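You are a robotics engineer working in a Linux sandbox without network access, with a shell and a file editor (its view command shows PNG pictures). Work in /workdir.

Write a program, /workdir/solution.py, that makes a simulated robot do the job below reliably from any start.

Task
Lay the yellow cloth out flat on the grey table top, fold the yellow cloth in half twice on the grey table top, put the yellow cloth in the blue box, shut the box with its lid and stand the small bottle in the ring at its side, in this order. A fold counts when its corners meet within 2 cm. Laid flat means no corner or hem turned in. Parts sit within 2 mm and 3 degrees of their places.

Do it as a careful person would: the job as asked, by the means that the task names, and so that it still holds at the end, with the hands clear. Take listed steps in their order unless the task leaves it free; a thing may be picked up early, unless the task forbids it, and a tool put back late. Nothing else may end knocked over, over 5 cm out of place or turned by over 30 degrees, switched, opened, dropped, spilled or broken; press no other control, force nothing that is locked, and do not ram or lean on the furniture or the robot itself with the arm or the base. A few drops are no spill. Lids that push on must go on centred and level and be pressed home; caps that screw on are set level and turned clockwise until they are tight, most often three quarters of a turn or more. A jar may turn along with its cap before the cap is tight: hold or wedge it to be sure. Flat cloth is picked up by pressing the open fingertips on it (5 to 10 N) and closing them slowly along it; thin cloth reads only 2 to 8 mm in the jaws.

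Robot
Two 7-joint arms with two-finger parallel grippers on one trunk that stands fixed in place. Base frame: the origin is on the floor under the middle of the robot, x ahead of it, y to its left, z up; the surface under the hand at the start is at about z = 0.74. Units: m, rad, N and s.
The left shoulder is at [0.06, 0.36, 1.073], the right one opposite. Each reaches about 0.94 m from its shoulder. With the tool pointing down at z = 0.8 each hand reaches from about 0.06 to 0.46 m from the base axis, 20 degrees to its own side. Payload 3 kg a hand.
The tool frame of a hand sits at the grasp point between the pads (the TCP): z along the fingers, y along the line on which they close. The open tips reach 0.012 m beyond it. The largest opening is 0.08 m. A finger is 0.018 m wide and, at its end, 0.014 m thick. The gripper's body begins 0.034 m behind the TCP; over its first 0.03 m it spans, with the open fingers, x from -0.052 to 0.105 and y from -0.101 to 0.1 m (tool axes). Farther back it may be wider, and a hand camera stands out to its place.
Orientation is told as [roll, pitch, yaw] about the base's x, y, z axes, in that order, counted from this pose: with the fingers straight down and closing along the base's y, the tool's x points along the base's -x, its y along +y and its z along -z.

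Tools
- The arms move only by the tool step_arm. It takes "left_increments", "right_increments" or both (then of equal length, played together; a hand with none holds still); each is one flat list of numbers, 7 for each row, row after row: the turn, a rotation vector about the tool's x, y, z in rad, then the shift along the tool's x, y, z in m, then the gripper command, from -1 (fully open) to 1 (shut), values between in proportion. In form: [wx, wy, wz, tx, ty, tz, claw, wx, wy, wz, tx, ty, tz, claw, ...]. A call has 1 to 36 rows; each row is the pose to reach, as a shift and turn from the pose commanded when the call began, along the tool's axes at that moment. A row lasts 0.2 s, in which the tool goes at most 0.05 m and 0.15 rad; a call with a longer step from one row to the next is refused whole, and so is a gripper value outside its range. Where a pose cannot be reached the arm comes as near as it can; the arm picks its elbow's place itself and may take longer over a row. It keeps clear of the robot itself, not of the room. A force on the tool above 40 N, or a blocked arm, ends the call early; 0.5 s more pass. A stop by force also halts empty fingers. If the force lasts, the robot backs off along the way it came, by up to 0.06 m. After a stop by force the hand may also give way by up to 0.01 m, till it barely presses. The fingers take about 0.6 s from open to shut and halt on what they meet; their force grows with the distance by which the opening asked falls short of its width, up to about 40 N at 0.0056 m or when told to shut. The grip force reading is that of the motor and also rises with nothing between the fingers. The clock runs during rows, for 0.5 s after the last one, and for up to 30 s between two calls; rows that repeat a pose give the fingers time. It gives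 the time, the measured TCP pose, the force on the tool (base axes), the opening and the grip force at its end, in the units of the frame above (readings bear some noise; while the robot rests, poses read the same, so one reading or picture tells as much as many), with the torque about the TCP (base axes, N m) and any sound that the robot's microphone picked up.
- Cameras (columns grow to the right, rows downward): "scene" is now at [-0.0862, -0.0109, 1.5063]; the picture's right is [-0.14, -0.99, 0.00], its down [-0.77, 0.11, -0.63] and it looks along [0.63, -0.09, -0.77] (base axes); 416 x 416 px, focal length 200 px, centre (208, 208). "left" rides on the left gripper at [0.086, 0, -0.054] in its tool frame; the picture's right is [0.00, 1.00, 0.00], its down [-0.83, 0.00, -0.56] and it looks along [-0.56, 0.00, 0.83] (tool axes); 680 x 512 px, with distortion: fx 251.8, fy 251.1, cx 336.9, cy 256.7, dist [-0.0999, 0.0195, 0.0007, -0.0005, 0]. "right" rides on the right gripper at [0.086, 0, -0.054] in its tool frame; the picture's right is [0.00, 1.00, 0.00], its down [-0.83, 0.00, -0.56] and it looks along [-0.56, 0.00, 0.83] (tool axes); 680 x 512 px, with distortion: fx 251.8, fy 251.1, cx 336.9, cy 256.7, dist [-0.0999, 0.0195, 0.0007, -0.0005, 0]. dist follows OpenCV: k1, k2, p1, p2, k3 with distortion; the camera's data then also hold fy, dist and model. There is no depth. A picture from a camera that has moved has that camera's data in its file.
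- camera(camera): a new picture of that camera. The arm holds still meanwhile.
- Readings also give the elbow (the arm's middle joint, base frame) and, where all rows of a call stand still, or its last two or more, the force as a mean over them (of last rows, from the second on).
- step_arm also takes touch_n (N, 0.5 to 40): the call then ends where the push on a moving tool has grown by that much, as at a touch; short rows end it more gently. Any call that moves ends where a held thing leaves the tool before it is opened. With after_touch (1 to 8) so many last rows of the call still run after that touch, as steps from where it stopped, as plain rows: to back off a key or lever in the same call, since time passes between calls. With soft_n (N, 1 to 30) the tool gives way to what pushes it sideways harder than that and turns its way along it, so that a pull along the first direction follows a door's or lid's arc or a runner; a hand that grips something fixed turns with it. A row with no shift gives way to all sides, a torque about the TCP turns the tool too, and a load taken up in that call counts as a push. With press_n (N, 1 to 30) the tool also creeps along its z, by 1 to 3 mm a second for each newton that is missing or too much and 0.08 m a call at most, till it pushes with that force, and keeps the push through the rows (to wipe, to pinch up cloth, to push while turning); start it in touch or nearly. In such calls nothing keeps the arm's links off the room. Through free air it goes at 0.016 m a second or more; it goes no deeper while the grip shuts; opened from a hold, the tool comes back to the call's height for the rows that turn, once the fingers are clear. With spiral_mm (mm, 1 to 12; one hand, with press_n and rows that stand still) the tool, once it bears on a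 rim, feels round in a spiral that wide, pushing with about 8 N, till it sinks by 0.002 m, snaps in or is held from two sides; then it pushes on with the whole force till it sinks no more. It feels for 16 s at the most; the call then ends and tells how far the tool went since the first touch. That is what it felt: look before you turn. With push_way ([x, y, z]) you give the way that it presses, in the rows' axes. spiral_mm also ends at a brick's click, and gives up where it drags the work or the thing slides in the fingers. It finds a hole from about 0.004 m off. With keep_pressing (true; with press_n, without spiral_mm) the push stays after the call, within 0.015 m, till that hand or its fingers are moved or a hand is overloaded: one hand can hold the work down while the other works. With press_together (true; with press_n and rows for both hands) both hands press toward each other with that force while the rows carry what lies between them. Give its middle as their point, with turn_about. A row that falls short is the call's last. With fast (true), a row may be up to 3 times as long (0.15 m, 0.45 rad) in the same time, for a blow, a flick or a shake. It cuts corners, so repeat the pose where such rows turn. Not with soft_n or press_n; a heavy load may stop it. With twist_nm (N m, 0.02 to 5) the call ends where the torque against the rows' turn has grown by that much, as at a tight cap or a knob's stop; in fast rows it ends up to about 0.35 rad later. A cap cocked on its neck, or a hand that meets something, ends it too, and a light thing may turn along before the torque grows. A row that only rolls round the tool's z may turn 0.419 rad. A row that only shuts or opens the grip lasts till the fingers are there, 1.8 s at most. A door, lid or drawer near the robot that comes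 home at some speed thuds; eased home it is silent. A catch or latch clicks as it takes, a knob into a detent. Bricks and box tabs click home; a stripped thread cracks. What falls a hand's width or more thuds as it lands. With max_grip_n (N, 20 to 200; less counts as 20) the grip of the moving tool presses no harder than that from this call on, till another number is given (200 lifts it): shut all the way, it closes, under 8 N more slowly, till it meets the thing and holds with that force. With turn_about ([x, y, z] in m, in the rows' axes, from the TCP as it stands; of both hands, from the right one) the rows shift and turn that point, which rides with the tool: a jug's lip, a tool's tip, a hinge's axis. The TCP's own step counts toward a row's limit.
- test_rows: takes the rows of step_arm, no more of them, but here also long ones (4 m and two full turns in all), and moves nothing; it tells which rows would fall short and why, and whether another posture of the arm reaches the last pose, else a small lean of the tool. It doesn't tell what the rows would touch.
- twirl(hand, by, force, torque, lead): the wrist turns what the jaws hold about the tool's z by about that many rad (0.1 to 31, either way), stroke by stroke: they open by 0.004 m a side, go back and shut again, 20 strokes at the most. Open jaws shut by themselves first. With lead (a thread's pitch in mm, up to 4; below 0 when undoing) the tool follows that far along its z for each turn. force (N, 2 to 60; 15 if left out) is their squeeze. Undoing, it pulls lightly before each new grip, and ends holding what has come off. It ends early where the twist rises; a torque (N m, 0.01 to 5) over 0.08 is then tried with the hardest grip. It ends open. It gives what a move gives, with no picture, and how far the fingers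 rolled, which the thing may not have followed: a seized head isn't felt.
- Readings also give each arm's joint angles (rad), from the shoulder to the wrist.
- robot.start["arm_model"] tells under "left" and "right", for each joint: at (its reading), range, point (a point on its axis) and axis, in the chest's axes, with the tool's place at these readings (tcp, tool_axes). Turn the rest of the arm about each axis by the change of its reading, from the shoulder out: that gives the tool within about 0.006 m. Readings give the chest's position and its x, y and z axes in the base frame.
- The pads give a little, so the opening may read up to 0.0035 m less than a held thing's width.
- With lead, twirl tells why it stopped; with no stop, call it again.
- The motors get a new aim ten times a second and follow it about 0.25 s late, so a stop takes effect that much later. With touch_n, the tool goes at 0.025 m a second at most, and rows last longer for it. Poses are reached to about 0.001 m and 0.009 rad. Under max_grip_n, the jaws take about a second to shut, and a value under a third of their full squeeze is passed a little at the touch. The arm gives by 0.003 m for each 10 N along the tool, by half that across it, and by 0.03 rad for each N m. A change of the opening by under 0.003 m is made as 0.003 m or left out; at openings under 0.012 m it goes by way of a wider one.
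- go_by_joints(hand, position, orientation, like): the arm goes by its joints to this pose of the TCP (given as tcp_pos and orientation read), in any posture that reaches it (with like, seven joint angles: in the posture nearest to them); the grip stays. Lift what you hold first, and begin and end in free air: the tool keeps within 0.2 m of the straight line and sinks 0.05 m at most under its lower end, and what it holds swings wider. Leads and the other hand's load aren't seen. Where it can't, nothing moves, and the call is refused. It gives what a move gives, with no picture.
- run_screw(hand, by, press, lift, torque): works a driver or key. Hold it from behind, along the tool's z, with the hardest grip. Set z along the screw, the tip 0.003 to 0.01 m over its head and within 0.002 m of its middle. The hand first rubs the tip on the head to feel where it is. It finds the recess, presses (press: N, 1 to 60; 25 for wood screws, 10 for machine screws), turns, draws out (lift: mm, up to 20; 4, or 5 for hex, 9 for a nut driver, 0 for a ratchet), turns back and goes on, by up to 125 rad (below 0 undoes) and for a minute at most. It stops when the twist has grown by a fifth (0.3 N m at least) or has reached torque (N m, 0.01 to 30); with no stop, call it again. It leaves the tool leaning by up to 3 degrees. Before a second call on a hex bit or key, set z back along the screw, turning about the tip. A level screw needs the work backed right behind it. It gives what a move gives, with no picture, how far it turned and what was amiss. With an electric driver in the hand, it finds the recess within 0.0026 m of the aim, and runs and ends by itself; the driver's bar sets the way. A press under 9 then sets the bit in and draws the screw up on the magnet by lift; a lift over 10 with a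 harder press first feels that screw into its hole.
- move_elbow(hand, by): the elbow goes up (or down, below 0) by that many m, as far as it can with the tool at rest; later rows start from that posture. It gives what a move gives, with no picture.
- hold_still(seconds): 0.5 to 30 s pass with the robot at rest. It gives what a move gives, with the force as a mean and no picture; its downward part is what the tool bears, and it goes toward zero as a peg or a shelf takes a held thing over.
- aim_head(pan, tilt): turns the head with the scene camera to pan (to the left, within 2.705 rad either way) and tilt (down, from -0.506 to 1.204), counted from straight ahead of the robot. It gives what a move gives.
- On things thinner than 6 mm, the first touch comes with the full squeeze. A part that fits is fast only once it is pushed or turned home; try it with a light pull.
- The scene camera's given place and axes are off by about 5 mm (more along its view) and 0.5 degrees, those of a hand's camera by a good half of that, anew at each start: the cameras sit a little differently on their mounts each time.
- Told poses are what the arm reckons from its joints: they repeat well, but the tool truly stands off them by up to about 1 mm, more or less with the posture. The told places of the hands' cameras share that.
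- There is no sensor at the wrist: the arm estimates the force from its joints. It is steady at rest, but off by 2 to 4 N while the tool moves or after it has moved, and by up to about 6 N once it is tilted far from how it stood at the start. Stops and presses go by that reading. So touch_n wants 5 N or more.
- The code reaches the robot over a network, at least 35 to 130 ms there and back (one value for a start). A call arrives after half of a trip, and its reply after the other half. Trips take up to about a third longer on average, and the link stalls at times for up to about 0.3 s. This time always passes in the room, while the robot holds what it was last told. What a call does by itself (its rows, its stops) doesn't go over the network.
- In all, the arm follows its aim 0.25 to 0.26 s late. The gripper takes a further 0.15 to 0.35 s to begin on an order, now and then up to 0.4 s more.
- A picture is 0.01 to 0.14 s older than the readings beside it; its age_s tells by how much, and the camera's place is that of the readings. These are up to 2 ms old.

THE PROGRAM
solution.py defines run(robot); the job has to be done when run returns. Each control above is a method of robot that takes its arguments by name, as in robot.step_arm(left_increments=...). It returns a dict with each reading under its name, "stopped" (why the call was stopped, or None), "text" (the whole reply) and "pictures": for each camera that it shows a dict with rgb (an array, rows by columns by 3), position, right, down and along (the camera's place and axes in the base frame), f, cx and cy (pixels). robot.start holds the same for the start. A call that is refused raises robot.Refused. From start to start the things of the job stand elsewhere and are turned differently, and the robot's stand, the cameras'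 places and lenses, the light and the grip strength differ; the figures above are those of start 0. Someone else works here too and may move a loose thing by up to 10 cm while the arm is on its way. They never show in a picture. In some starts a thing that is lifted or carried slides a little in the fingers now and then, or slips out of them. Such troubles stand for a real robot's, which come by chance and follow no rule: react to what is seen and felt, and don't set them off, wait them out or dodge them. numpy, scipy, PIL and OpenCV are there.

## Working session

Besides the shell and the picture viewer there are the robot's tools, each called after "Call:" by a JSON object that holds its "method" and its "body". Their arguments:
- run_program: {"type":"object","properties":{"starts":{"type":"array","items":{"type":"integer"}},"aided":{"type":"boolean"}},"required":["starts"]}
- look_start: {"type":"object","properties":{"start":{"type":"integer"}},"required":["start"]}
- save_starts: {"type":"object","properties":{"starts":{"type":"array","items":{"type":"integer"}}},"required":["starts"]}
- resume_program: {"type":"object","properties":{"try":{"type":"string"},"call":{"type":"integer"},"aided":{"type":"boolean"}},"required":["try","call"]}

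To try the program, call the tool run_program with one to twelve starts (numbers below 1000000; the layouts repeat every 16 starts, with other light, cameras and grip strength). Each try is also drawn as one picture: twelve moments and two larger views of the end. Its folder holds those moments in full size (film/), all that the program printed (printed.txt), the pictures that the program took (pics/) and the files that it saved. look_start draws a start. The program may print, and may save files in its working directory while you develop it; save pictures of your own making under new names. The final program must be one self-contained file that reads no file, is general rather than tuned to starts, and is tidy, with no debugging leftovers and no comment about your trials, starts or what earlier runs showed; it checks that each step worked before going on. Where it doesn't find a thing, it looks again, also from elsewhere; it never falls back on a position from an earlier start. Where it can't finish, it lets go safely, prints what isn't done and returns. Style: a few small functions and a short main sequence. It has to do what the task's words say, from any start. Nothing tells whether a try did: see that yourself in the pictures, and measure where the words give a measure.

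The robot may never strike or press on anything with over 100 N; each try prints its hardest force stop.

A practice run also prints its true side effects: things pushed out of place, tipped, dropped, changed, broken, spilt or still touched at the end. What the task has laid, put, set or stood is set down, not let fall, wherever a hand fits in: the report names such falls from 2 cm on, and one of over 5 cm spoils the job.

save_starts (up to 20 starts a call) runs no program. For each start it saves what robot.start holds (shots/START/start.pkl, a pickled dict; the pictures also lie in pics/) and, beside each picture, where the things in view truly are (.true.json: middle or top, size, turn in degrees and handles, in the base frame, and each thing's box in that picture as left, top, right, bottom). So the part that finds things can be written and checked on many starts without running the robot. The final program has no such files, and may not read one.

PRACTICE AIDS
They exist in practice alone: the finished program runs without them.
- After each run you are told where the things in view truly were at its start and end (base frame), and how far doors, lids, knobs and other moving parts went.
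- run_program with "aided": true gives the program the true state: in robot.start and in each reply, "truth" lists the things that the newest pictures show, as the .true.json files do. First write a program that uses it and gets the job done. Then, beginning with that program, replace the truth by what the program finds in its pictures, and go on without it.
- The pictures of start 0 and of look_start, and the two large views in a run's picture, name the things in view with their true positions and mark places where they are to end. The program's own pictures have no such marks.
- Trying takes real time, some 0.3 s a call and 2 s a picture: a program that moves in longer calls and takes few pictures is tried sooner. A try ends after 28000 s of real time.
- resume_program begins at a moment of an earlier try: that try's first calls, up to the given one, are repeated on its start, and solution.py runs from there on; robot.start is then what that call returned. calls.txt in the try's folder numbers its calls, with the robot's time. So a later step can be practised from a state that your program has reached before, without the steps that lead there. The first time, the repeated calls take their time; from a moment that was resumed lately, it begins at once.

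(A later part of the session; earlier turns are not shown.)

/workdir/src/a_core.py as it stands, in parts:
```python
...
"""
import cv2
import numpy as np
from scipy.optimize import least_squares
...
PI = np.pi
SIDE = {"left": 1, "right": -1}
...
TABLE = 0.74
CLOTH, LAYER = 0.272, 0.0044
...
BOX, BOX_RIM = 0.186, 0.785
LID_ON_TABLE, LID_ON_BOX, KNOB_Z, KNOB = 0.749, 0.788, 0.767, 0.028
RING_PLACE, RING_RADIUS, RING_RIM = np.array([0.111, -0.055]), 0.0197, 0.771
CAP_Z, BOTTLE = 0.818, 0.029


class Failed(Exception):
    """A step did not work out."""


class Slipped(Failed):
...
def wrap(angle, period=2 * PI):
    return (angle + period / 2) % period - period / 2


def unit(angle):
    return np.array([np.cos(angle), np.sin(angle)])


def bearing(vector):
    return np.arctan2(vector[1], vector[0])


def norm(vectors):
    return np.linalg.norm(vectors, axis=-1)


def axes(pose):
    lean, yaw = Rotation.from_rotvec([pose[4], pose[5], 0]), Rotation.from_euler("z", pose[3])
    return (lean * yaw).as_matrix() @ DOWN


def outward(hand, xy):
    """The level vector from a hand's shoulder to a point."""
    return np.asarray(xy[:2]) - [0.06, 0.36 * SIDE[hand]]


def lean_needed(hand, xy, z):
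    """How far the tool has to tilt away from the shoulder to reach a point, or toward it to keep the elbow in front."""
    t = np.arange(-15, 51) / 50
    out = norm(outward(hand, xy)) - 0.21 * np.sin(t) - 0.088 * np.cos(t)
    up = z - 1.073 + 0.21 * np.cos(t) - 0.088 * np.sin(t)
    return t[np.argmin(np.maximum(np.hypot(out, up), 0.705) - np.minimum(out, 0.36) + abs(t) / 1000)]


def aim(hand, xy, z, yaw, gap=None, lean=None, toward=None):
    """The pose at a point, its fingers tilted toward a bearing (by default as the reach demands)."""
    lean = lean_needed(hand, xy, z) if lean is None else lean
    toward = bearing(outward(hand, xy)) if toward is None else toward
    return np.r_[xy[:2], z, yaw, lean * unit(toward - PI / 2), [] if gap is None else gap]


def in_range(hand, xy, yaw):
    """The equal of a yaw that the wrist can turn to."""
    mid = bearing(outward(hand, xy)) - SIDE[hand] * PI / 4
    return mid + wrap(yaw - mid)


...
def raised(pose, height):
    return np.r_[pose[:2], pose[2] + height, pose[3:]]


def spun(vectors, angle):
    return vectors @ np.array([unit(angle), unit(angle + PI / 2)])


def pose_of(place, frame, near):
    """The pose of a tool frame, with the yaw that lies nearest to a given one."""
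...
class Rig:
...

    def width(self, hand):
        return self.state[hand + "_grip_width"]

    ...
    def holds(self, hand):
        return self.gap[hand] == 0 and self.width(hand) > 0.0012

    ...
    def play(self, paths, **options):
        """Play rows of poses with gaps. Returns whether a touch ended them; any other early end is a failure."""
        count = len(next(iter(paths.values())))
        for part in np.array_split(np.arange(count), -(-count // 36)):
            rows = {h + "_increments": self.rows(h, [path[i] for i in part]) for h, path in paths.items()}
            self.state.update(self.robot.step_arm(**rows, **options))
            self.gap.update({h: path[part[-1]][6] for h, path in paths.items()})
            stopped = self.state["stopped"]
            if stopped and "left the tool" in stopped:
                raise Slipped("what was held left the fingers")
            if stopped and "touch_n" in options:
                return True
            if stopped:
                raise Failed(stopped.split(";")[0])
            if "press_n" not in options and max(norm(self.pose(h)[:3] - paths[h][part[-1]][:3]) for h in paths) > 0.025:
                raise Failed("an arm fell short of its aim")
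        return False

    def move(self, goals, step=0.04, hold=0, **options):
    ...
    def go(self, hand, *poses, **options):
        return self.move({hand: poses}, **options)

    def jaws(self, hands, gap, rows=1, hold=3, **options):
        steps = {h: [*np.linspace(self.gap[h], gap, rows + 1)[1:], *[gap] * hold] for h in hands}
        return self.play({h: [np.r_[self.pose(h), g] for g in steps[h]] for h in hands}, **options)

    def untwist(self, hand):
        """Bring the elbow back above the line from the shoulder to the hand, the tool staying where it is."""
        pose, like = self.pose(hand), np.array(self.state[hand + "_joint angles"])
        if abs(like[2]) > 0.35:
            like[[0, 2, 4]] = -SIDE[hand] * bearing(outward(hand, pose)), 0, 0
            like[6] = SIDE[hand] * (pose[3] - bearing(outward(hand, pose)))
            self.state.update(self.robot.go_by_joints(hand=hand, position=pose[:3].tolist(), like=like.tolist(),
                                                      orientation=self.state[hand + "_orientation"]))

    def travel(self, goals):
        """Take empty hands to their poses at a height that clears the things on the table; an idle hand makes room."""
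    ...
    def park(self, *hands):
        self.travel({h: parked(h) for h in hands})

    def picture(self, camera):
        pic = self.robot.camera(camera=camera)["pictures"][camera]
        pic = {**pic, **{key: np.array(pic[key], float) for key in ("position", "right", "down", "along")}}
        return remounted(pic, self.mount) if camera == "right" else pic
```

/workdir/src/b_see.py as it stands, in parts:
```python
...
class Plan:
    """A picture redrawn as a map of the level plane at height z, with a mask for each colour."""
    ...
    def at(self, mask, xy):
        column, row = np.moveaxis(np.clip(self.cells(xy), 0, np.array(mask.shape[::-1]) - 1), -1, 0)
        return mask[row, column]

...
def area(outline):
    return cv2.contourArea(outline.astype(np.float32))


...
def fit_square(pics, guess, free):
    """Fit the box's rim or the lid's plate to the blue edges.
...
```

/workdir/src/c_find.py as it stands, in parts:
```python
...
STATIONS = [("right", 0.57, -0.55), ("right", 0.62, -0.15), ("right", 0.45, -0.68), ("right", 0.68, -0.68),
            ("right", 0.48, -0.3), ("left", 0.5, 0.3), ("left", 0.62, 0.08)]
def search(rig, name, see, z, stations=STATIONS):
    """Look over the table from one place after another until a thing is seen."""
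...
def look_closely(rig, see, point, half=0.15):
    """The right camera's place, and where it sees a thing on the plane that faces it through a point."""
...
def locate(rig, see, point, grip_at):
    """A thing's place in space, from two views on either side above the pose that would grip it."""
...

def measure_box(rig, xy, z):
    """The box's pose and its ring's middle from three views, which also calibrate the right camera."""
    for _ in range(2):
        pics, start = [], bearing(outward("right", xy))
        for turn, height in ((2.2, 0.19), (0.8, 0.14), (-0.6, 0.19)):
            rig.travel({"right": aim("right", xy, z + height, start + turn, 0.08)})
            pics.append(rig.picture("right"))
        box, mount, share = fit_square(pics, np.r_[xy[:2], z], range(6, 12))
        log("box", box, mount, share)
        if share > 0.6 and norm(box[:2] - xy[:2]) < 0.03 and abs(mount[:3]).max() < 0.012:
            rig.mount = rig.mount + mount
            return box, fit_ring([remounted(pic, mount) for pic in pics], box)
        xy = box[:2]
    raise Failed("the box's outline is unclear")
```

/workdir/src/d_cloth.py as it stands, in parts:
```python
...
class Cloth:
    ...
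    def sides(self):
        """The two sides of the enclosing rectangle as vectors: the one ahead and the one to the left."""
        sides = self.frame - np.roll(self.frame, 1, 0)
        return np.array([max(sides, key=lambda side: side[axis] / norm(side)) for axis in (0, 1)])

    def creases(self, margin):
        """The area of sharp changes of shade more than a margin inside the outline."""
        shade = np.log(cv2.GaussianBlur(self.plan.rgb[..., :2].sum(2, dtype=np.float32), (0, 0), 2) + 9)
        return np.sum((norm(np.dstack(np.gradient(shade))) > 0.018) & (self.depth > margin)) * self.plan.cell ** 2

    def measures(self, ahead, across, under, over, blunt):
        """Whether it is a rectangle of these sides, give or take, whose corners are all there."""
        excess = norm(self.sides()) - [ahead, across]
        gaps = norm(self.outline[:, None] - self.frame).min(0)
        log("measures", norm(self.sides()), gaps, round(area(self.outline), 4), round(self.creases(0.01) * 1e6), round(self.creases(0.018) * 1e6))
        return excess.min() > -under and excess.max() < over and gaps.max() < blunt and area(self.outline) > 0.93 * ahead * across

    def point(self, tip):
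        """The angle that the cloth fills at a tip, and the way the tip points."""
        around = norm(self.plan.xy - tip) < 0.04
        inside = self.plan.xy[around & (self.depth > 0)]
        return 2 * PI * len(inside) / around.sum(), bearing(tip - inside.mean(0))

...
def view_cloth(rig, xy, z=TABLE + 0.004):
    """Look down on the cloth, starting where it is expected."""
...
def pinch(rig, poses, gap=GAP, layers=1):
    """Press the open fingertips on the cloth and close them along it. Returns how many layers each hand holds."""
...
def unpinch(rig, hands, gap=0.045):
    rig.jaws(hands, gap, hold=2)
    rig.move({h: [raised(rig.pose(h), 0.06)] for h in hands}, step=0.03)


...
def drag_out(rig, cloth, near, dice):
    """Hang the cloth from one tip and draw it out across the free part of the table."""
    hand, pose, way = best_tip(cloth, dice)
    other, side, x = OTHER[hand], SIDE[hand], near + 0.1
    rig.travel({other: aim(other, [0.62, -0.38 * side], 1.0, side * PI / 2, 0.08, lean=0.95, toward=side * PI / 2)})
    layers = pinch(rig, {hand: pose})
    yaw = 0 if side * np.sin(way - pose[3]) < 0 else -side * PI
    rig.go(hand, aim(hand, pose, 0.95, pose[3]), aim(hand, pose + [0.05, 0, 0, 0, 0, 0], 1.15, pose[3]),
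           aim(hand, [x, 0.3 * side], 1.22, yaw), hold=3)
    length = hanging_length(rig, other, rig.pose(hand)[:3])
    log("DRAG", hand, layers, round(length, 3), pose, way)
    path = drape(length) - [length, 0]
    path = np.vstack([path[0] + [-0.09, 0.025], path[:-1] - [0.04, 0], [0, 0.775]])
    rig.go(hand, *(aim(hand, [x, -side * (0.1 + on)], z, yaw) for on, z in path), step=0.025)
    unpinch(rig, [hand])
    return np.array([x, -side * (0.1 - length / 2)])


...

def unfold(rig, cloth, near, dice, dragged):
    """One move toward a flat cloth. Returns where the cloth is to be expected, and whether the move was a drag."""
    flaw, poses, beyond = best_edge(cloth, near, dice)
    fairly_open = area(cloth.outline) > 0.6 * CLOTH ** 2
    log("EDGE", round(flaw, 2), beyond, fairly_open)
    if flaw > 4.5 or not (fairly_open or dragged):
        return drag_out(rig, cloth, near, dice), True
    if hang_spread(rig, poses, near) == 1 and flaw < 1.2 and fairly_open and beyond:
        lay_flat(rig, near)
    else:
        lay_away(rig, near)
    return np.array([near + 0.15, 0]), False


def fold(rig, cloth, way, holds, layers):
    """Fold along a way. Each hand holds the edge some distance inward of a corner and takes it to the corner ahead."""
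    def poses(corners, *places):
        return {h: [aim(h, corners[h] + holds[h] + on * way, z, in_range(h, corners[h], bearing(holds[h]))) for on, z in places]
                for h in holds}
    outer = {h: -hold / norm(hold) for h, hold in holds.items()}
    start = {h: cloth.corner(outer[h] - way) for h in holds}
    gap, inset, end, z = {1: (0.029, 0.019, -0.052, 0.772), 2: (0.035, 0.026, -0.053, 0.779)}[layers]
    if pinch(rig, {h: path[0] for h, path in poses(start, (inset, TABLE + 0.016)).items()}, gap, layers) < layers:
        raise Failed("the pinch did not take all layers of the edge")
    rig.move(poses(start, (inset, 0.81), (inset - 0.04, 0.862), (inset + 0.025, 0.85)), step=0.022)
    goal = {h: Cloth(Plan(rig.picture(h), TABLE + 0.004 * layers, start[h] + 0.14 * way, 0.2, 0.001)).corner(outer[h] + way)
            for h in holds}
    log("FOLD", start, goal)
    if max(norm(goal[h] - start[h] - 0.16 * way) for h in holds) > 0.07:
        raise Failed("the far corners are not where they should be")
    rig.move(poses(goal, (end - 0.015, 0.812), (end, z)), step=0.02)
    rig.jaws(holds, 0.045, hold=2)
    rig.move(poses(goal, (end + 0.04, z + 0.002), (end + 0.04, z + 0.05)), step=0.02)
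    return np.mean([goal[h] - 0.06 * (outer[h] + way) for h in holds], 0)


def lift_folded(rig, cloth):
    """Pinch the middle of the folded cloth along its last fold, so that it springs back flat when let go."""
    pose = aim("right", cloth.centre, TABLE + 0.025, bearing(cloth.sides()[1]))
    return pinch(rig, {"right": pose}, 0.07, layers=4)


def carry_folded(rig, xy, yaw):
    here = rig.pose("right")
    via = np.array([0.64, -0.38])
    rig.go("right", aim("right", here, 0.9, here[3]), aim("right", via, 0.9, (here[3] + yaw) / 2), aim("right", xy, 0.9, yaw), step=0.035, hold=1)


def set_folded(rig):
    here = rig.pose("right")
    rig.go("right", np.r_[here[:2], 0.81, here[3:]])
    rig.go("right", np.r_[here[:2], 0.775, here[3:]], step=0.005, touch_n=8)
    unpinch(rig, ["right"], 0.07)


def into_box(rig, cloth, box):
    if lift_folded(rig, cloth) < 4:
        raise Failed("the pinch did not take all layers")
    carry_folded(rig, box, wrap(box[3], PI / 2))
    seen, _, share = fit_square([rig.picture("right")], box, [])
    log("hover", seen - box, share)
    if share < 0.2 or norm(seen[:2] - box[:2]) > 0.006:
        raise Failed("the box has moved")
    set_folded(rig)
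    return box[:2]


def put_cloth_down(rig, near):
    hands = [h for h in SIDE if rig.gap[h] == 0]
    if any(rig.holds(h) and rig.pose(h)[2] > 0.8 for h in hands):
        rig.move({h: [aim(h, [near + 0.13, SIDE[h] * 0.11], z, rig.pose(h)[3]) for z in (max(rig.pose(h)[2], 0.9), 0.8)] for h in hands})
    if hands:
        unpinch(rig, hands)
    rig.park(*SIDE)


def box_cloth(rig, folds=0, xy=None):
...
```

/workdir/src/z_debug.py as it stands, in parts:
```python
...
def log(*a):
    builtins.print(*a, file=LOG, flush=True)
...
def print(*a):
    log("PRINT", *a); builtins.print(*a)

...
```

```bash
cd /workdir && cat > src/e_rigid.py <<'E'


# ---------------------------------------------------------------- the lid and the bottle

def pick_up(rig, see, point, pose, size):
    """Close the right hand on a located thing, making sure on the way down that it is still there."""
    rig.travel({"right": raised(pose, 0.05)})
    for height in (0.05, 0):
        touched = height == 0 and rig.go("right", pose, step=0.005, touch_n=8)
        if touched or norm(look_closely(rig, see, point, 0.06)[1] - point) > 0.008:
            raise Failed("the thing has moved")
    rig.jaws(["right"], 0, max_grip_n=40)
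    if abs(rig.width("right") - size) > 0.005:
        release(rig)
        raise Failed("the grip missed")
    return rig.pose("right")


def lower(rig, pose, above):
    """Lower the load from above a pose until it touches; returns how far above the pose it stayed."""
    rig.go("right", raised(pose, above), step=0.03)
    rig.go("right", raised(pose, -0.012), step=0.002, touch_n=5)
    return rig.pose("right")[2] - pose[2]


def fit_in(rig, home, above, play):
    """Lower the load into its seat, feeling round for it if it lands on the rim."""
    if lower(rig, home, above) > play:
        rig.jaws(["right"], 0, hold=2, press_n=7, spiral_mm=5)
    log("high", rig.pose("right")[2] - home[2])
    if rig.pose("right")[2] - home[2] > play:
        raise Failed("it did not go home")


def release(rig):
    rig.jaws(["right"], 0.055, rows=3, hold=2)
    here = rig.pose("right")
    rig.go("right", np.r_[here[:3] - 0.07 * axes(here)[:, 2], here[3:]], step=0.025)


def set_down(rig, pose, height=0.11):
    here = rig.pose("right")
    rig.go("right", raised(here, max(0, pose[2] + height - here[2])), raised(pose, height))
    lower(rig, pose, 0.03)
    release(rig)


def place(rig, grip, how, *where):
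    """Put a gripped thing in its place and let go; if that fails, set it back where it was taken."""
    try:
        how(rig, grip, *where)
    except Failed:
        if rig.holds("right"):
            set_down(rig, grip)
        raise
    release(rig)


def knob_grip(point):
    """Far out the tool must lean; it then has its camera on the high side."""
    lean = lean_needed("right", point, point[2])
    yaw = bearing(outward("right", point)) + (PI if lean_needed("right", point, TABLE) > 0 else 0.5)
    return aim("right", point, point[2] + 0.001, yaw, 0.06, lean)


def moved_along(pose, held, goal):
    """The tool's pose that takes a held thing from one pose to another."""
    turn = axes(goal) @ axes(held).T
    return pose_of(goal[:3] + turn @ (pose[:3] - held[:3]), turn @ axes(pose), pose[3] + goal[3] - held[3])


def lid_in_hand(rig, guess):
    lid, _, share = fit_square([rig.picture("right")], guess, [2, 4, 5])
    log("lid", lid, share)
    if share < 0.35:
        raise Failed("the lid's outline is unclear")
    return lid


def seat_lid(rig, grip, box):
    """Carry the gripped lid level to the box, see how it sits in the hand, and lower it in."""
    lid = lid_in_hand(rig, np.r_[grip[:2], LID_ON_TABLE])
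    turn = bearing(outward("right", box)) + 0.5 - grip[3]
    yaw = lid[3] + turn + wrap(box[3] - lid[3] - turn, PI / 2)
    via = np.array([0.55, max(lid[1], box[1], -0.68)])
    way = [np.r_[lid[:2] + (via - lid[:2]) * min(1, 2 * t), 0.87, lid[3] + (yaw - lid[3]) * t, 0, 0] for t in np.linspace(0, 1, 5)]
    way += [np.r_[box[:2], z, yaw, 0, 0] for z in (0.87, LID_ON_BOX + 0.025)]
    rig.go("right", *(moved_along(grip, lid, goal) for goal in way), hold=1)
    pose = rig.pose("right")
    fit_in(rig, moved_along(pose, lid_in_hand(rig, moved_along(lid, grip, pose)), raised(way[-1], -0.025)), 0.01, 0.002)


def shut_box(rig, known):
    """One attempt to shut the box. A lid that lies askew on it is first taken back to the table."""
    knob = find(rig, "lid", see_knob, KNOB_Z, knob_grip)
    log("knob", knob)
    if knob[2] > KNOB_Z + 0.008 and "lid" in known:
        pick_up(rig, see_knob, knob, knob_grip(knob), KNOB)
        set_down(rig, knob_grip(known["lid"]))
        return False
    known["lid"], known["box"] = knob, find_box(rig)
    place(rig, pick_up(rig, see_knob, knob, knob_grip(knob), KNOB), seat_lid, known["box"])
    home = np.r_[known["box"][:2], KNOB_Z + LID_ON_BOX - LID_ON_TABLE]
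    off = locate(rig, see_knob, home, knob_grip) - home
    log("knob off", off)
    return norm(off[:2]) < 0.008 and abs(off[2]) < 0.004


def bottle_grip(point, by_wall=False):
    """The camera is on the open side; by the wall on the right, the hand also leans away from it."""
    pose = aim("right", point, point[2] - 0.015, -PI / 2, 0.06, max(0, lean_needed("right", point, point[2])))
    pose[4] -= 0.12 * (by_wall or point[1] < -0.78)
    return pose


def right_bottle(rig, cap):
    """Take the fallen bottle by its body, turn it cap up and stand it on the free part of the table."""
    rig.travel({"right": bottle_grip(cap + [0, 0.02, 0.18])})
    plan = Plan(rig.picture("right"), cap[2], cap, 0.09, 0.001)
    body = np.dstack(np.meshgrid(np.linspace(0.02, 0.07, 20), np.linspace(-0.013, 0.013, 14)))
    foot = max(np.linspace(-PI, PI, 180), key=lambda way: plan.at(plan.rgb.min(2), cap[:2] + spun(body, way)).mean())
    pose = aim("right", cap[:2] + 0.027 * unit(foot), cap[2] + 0.002, in_range("right", cap, foot), 0.05, 0.4, foot)
    log("lying", foot, pose)
    grip = pick_up(rig, see_cap, cap, pose, BOTTLE)
    rig.go("right", raised(grip, 0.9 - grip[2]), aim("right", [0.66, -0.4], 0.9, PI, lean=0.3))
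    set_down(rig, aim("right", [0.73, -0.38], CAP_Z - 0.027, PI, lean=PI / 2 - 0.4), 0.06)


def insert_bottle(rig, grip, cap, ring):
    along = axes(grip)[:2, 1]
    foot = cap[:2] + along * ((grip[:2] - cap[:2]) @ along)
    home = np.r_[grip[:3] + np.r_[ring - foot, CAP_IN_RING - cap[2]], grip[3:]]
    rig.go("right", raised(grip, home[2] + 0.08 - grip[2]), raised(home, 0.08), raised(home, 0.05), step=0.03)
    fit_in(rig, home, 0.04, 0.01)


def stand_bottle(rig, known):
    """One attempt to stand the bottle in the ring. Returns whether it was already seen to stand there."""
    cap = find(rig, "bottle", see_cap, CAP_Z, bottle_grip)
    lid = search(rig, "lid", see_knob, KNOB_Z + LID_ON_BOX - LID_ON_TABLE)
    box, ring = measure_box(rig, lid, LID_ON_BOX)
    log("cap", cap, ring, box)
    if norm(cap[:2] - ring) < 0.006 and abs(cap[2] - CAP_IN_RING) < 0.005:
        return True
    floor = LID_ON_BOX if abs(spun(cap[:2] - box[:2], -box[3])).max() < BOX / 2 else TABLE
    if cap[2] < floor + 0.045:
        right_bottle(rig, cap)
    else:
        place(rig, pick_up(rig, see_cap, cap, bottle_grip(cap, ring[1] < -0.78), BOTTLE), insert_bottle, cap, ring)
    return False
E
cat > src/f_main.py <<'E'


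# ---------------------------------------------------------------- the job

def let_go(rig):
    """Lower whatever is held until it touches, open the hands and take them clear."""
    try:
        for hand in SIDE:
            if rig.holds(hand):
                rig.go(hand, raised(rig.pose(hand), 0.775 - rig.pose(hand)[2]), step=0.005, touch_n=6)
        shut = [hand for hand in SIDE if rig.gap[hand] == 0]
        if shut:
            unpinch(rig, shut, 0.055)
        rig.park(*SIDE)
    except Failed as why:
        print("While letting go:", why)


def persist(rig, attempt, known, tries):
    """Repeat an attempt until it reports its step as done."""
    for _ in range(tries):
        try:
            if attempt(rig, known):
                return True
        except Failed as why:
            print(f"{attempt.__name__}: {why}")
            let_go(rig)
    return False


def run(robot):
    rig, known = Rig(robot), {}
    steps = [("survey the table", survey, 4),
             ("lay the cloth flat, fold it twice and put it in the box", box_cloth, 40),
             ("shut the box", shut_box, 8),
             ("stand the bottle in the ring", stand_bottle, 10)]
    while steps and persist(rig, steps[0][1], known, steps[0][2]):
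        steps.pop(0)
    let_go(rig)
    print("Not done: " + "; ".join(name for name, *_ in steps) if steps else "All done.")
E
python - <<'E'
p='src/a_core.py'; s=open(p).read()
s=s.replace("CAP_Z, BOTTLE = 0.818, 0.029","CAP_Z, CAP_IN_RING, BOTTLE = 0.818, 0.822, 0.029")
s=s.replace('''    def width(self, hand):''','''    def call(self, control, **arguments):
        try:
            self.state.update(getattr(self.robot, control)(**arguments))
        except self.robot.Refused as why:
            raise Failed(f"{control} was refused: {why}") from why

    def width(self, hand):''')
s=s.replace("self.state.update(self.robot.step_arm(**rows, **options))",'self.call("step_arm", **rows, **options)')
s=s.replace('''            self.state.update(self.robot.go_by_joints(hand=hand, position=pose[:3].tolist(), like=like.tolist(),
                                                      orientation=self.state[hand + "_orientation"]))''','''            with suppress(Failed):
                self.call("go_by_joints", hand=hand, position=pose[:3].tolist(), like=like.tolist(),
                          orientation=self.state[hand + "_orientation"])''')
s=s.replace("import cv2\n","from contextlib import suppress\n\nimport cv2\n")
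open(p,'w').write(s)
p='src/c_find.py'; s=open(p).read()
s=s.replace('''def measure_box(''','''def find(rig, name, see, z, grip_at):
    return locate(rig, see, np.r_[search(rig, name, see, z), z], grip_at)


def measure_box(''')
s+='''

def find_box(rig):
    return measure_box(rig, search(rig, "box", see_box, BOX_RIM), BOX_RIM)[0]


def survey(rig, known):
    """Find where the free part of the table begins, where the box stands and where the cloth lies."""
    rig.call("aim_head", pan=0, tilt=0.75)
    rig.park(*SIDE)
    known["near"] = search(rig, "laundry", see_laundry, 0.775, STATIONS[::-1])[0]
    known["box"] = find_box(rig)
    known.update(cloth=search(rig, "cloth", see_cloth, TABLE), folds=0, dragged=False)
    log("near", known["near"])
    return True
'''
open(p,'w').write(s)
p='src/d_cloth.py'; s=open(p).read()
s=s.replace(", dice)",")").replace(", dice, dragged)",", dragged)").replace("dice.","DICE.")
i=s.index("def lift_folded")
s=s[:i]+'''def lift_folded(rig, cloth):
    """Pinch the middle of the folded cloth along its last fold, so that it springs back flat when let go."""
    pose = aim("right", cloth.centre, TABLE + 0.025, bearing(cloth.sides()[1]))
    return pinch(rig, {"right": pose}, 0.07, layers=4)


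def carry_folded(rig, xy, yaw):
    here = rig.pose("right")
    way = (here, here[3]), ([0.64, -0.38], (here[3] + yaw) / 2), (xy, yaw)
    rig.go("right", *(aim("right", at, 0.9, turn) for at, turn in way), step=0.035, hold=1)


def set_folded(rig):
    here = rig.pose("right")
    rig.go("right", np.r_[here[:2], 0.83, here[3:]])
    rig.go("right", np.r_[here[:2], 0.775, here[3:]], step=0.005, touch_n=8)
    unpinch(rig, ["right"], 0.07)


def into_box(rig, cloth, box):
    if lift_folded(rig, cloth) < 4:
        set_folded(rig)
        raise Failed("the pinch did not take all layers")
    carry_folded(rig, box, wrap(box[3], PI / 2))
    seen, _, share = fit_square([rig.picture("right")], box, [])
    log("hover", seen - box, share)
    if share < 0.2 or norm(seen[:2] - box[:2]) > 0.006:
        carry_folded(rig, cloth.centre, bearing(cloth.sides()[1]))
    set_folded(rig)


def out_of_box(rig, cloth, near):
    lift_folded(rig, cloth)
    carry_folded(rig, [near + 0.1, -0.1], 0)
    set_folded(rig)


def box_cloth(rig, known):
    """Look at the cloth and make the move that its shape calls for. Returns whether it lies twice folded in the box."""
    folds, near = known["folds"], known["near"]
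    cloth = view_cloth(rig, known["cloth"], TABLE + (0.004, 0.01, 0.018)[folds])
    log("ROUND", folds, rig.state["clock"])
    known["cloth"], (ahead, left) = cloth.centre, cloth.sides() / norm(cloth.sides())[:, None]
    twice = folds == 2 and cloth.measures(CLOTH / 2, CLOTH / 2, 0.01, 0.025, 0.03)
    if abs(spun(cloth.centre - known["box"][:2], -known["box"][3])).max() < BOX / 2 and cloth.walled_in():
        if twice:
            return True
        known["folds"] = 0
        out_of_box(rig, cloth, near)
    elif twice:
        known["box"] = find_box(rig)
        into_box(rig, cloth, known["box"])
    elif folds and cloth.measures(CLOTH / 2, CLOTH, 0, 0.022, 0.018):
        known["folds"] = 2
        fold(rig, cloth, left, {"right": -0.055 * ahead}, 2)
    elif cloth.measures(CLOTH, CLOTH, 0.002, 0.016, 0.013):
        known["folds"] = 1
        fold(rig, cloth, ahead, {h: -0.014 * SIDE[h] * left for h in SIDE}, 1)
    else:
        known["folds"] = 0
        known["dragged"] = unfold(rig, cloth, near, known["dragged"])
    known["cloth"] = np.mean([rig.pose(h)[:2] for h in SIDE if rig.pose(h)[2] < 0.9], 0)
    return False
'''
s=s.replace('''    return np.mean([goal[h] - 0.06 * (outer[h] + way) for h in holds], 0)
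''','').replace('''    return np.array([x, -side * (0.1 - length / 2)])
''','')
s=s.replace('''        return drag_out(rig, cloth, near), True
''','''        drag_out(rig, cloth, near)
        return True
''').replace("    return np.array([near + 0.15, 0]), False\n","    return False\n").replace("Returns where the cloth is to be expected, and whether the move was a drag.","Returns whether the move was a drag.")
s=s.replace('''    def point(self, tip):''','''    def walled_in(self):
        return self.plan.blue[abs(norm(self.plan.xy - self.centre) - 0.09) < 0.01].mean() > 0.3

    def point(self, tip):''')
s=s.replace("and area(self.outline) > 0.93 * ahead * across","and self.creases(blunt) < 0.00015")
open(p,'w').write(s)
p='src/a_core.py'; s=open(p).read()
s=s.replace("\n\n\nclass Failed","\nDICE = np.random.default_rng(0)\n\n\nclass Failed")
open(p,'w').write(s)
E
sed -n '/^def view_cloth/,/^def pinch/p' src/d_cloth.py
```

```text
def view_cloth(rig, xy, z=TABLE + 0.004):
    """Look down on the cloth, starting where it is expected."""
    for _ in range(4):
        hand = hand_for(xy)
        out = outward(hand, xy - [0.06, 0])
        rig.travel({hand: aim(hand, xy - [0.06, 0] + out * (np.clip(norm(out), 0.47, 0.76) / norm(out) - 1), 1.05, 0, 0.08, lean=0)})
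        plan = Plan(rig.picture(hand), z, xy, 0.34, 0.001)
        seen = see_cloth(plan)
        if seen is not None and norm(seen - xy) < 0.1:
            return Cloth(plan)
        xy = search(rig, "cloth", see_cloth, z) if seen is None else seen
    raise Failed("the cloth cannot be seen well")


def pinch(rig, poses, gap=GAP, layers=1):
```

```bash
cd /workdir && ls && cat build.sh && wc -l src/* && cat src/a_core.py
```

```text
build.sh
dev
pics
runs
shots
solution.py
src
start0
#!/bin/bash
cd /workdir; cat src/[a-f]_*.py src/z_debug.py "$@" > solution.py; (cd /tmp; python -c "
import sys; sys.path.insert(0,'/workdir'); import solution")
  202 src/a_core.py
  183 src/b_see.py
   77 src/c_find.py
  298 src/d_cloth.py
  150 src/e_rigid.py
   40 src/f_main.py
   56 src/z_debug.py
 1006 total
"""Lay the yellow cloth flat, fold it twice, box it, shut the box and stand the bottle in the ring.

A pose is [x, y, z, yaw, lean about x, lean about y], with the jaws' gap as an optional seventh number.
"""
from contextlib import suppress

import cv2
import numpy as np
from scipy.optimize import least_squares
from scipy.spatial.transform import Rotation

PI = np.pi
SIDE = {"left": 1, "right": -1}
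OTHER = {"left": "right", "right": "left"}
DOWN = np.diag([-1.0, 1.0, -1.0])
TABLE = 0.74
CLOTH, LAYER = 0.272, 0.0044
ROOM, GAP = 0.375, 0.03
BOX, BOX_RIM = 0.186, 0.785
LID_ON_TABLE, LID_ON_BOX, KNOB_Z, KNOB = 0.749, 0.788, 0.767, 0.028
RING_PLACE, RING_RADIUS, RING_RIM = np.array([0.111, -0.055]), 0.0197, 0.771
CAP_Z, CAP_IN_RING, BOTTLE = 0.818, 0.822, 0.029
DICE = np.random.default_rng(0)


class Failed(Exception):
    """A step did not work out."""


class Slipped(Failed):
    """The fingers lost what they held."""


# ---------------------------------------------------------------- geometry

def wrap(angle, period=2 * PI):
    return (angle + period / 2) % period - period / 2


def unit(angle):
    return np.array([np.cos(angle), np.sin(angle)])


def bearing(vector):
    return np.arctan2(vector[1], vector[0])


def norm(vectors):
    return np.linalg.norm(vectors, axis=-1)


def axes(pose):
    lean, yaw = Rotation.from_rotvec([pose[4], pose[5], 0]), Rotation.from_euler("z", pose[3])
    return (lean * yaw).as_matrix() @ DOWN


def outward(hand, xy):
    """The level vector from a hand's shoulder to a point."""
    return np.asarray(xy[:2]) - [0.06, 0.36 * SIDE[hand]]


def lean_needed(hand, xy, z):
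    """How far the tool has to tilt away from the shoulder to reach a point, or toward it to keep the elbow in front."""
    t = np.arange(-15, 51) / 50
    out = norm(outward(hand, xy)) - 0.21 * np.sin(t) - 0.088 * np.cos(t)
    up = z - 1.073 + 0.21 * np.cos(t) - 0.088 * np.sin(t)
    return t[np.argmin(np.maximum(np.hypot(out, up), 0.705) - np.minimum(out, 0.36) + abs(t) / 1000)]


def aim(hand, xy, z, yaw, gap=None, lean=None, toward=None):
    """The pose at a point, its fingers tilted toward a bearing (by default as the reach demands)."""
    lean = lean_needed(hand, xy, z) if lean is None else lean
    toward = bearing(outward(hand, xy)) if toward is None else toward
    return np.r_[xy[:2], z, yaw, lean * unit(toward - PI / 2), [] if gap is None else gap]


def in_range(hand, xy, yaw):
    """The equal of a yaw that the wrist can turn to."""
    mid = bearing(outward(hand, xy)) - SIDE[hand] * PI / 4
    return mid + wrap(yaw - mid)


def parked(hand):
    return aim(hand, [0.55, 0.42 * SIDE[hand]], 1.05, 0, 0.08)


def raised(pose, height):
    return np.r_[pose[:2], pose[2] + height, pose[3:]]


def spun(vectors, angle):
    return vectors @ np.array([unit(angle), unit(angle + PI / 2)])


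def pose_of(place, frame, near):
    """The pose of a tool frame, with the yaw that lies nearest to a given one."""
    turn = Rotation.from_matrix(frame @ DOWN)
    up = turn.apply([0, 0, 1])
    lean = np.array([-up[1], up[0], 0]) / np.sinc(np.arccos(min(up[2], 1)) / PI)
    yaw = (Rotation.from_rotvec(-lean) * turn).as_rotvec()[2]
    return np.r_[place, near + wrap(yaw - near), lean[:2]]


# ---------------------------------------------------------------- the arms

class Rig:
    def __init__(self, robot):
        self.robot = robot
        self.state = dict(robot.start)
        self.gap = {h: 0.0 if self.state[h + "_grip_force"] > 3 else self.width(h) for h in SIDE}
        self.mount = np.zeros(6)

    def call(self, control, **arguments):
        try:
            self.state.update(getattr(self.robot, control)(**arguments))
        except self.robot.Refused as why:
            raise Failed(f"{control} was refused: {why}") from why

    def width(self, hand):
        return self.state[hand + "_grip_width"]

    def pose(self, hand):
        place = self.state[hand + "_tcp_pos"]
        frame = Rotation.from_euler("xyz", self.state[hand + "_orientation"]).as_matrix() @ DOWN
        return pose_of(place, frame, bearing(outward(hand, place)) + SIDE[hand] * self.state[hand + "_joint angles"][6])

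    def holds(self, hand):
        return self.gap[hand] == 0 and self.width(hand) > 0.0012

    def rows(self, hand, path):
        here = self.pose(hand)
        back = axes(here).T
        return [float(v) for p in path for v in
                (*Rotation.from_matrix(back @ axes(p)).as_rotvec(), *(back @ (p[:3] - here[:3])), 1 - p[6] / 0.04)]

    def play(self, paths, **options):
        """Play rows of poses with gaps. Returns whether a touch ended them; any other early end is a failure."""
        count = len(next(iter(paths.values())))
        for part in np.array_split(np.arange(count), -(-count // 36)):
            rows = {h + "_increments": self.rows(h, [path[i] for i in part]) for h, path in paths.items()}
            self.call("step_arm", **rows, **options)
            self.gap.update({h: path[part[-1]][6] for h, path in paths.items()})
            stopped = self.state["stopped"]
            if stopped and "left the tool" in stopped:
                raise Slipped("what was held left the fingers")
            if stopped and "touch_n" in options:
                return True
            if stopped:
                raise Failed(stopped.split(";")[0])
            if "press_n" not in options and max(norm(self.pose(h)[:3] - paths[h][part[-1]][:3]) for h in paths) > 0.025:
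                raise Failed("an arm fell short of its aim")
        return False

    def move(self, goals, step=0.04, hold=0, **options):
        """Move each hand in straight legs through its list of poses, the hands in step."""
        at = {h: np.r_[self.pose(h), self.gap[h]] for h in goals}
        paths = {h: [] for h in goals}
        for leg in zip(*goals.values()):
            to = {h: np.r_[p, at[h][len(p):]] for h, p in zip(goals, leg)}
            count = max(max(norm((to[h] - at[h])[:3]) / step, norm((to[h] - at[h])[3:6]) / 0.125) for h in goals)
            for h in goals:
                paths[h] += list(np.linspace(at[h], to[h], int(count + 1.98))[1:])
            at = to
        return self.play({h: path + [at[h]] * (hold if path else 1) for h, path in paths.items()}, **options)

    def go(self, hand, *poses, **options):
        return self.move({hand: poses}, **options)

    def jaws(self, hands, gap, rows=1, hold=3, **options):
        steps = {h: [*np.linspace(self.gap[h], gap, rows + 1)[1:], *[gap] * hold] for h in hands}
        return self.play({h: [np.r_[self.pose(h), g] for g in steps[h]] for h in hands}, **options)

    def untwist(self, hand):
        """Bring the elbow back above the line from the shoulder to the hand, the tool staying where it is."""
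        pose, like = self.pose(hand), np.array(self.state[hand + "_joint angles"])
        if abs(like[2]) > 0.35:
            like[[0, 2, 4]] = -SIDE[hand] * bearing(outward(hand, pose)), 0, 0
            like[6] = SIDE[hand] * (pose[3] - bearing(outward(hand, pose)))
            with suppress(Failed):
                self.call("go_by_joints", hand=hand, position=pose[:3].tolist(), like=like.tolist(),
                          orientation=self.state[hand + "_orientation"])

    def travel(self, goals):
        """Take empty hands to their poses at a height that clears the things on the table; an idle hand makes room."""
        def high(pose):
            return raised(pose, max(0, 0.9 - pose[2]))
        for hand in set(SIDE) - set(goals):
            if SIDE[hand] * self.pose(hand)[1] < min(0.37, 0.33 + SIDE[hand] * goals[OTHER[hand]][1]):
                goals = {**goals, hand: parked(hand)}
        if any(self.pose(h)[2] < 0.89 for h in goals):
            self.move({h: [high(self.pose(h))] for h in goals})
        for hand in goals:
            self.untwist(hand)
        self.move({h: [high(pose), pose] for h, pose in goals.items()}, step=0.048)

    def park(self, *hands):
        self.travel({h: parked(h) for h in hands})

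    def picture(self, camera):
        pic = self.robot.camera(camera=camera)["pictures"][camera]
        pic = {**pic, **{key: np.array(pic[key], float) for key in ("position", "right", "down", "along")}}
        return remounted(pic, self.mount) if camera == "right" else pic
```

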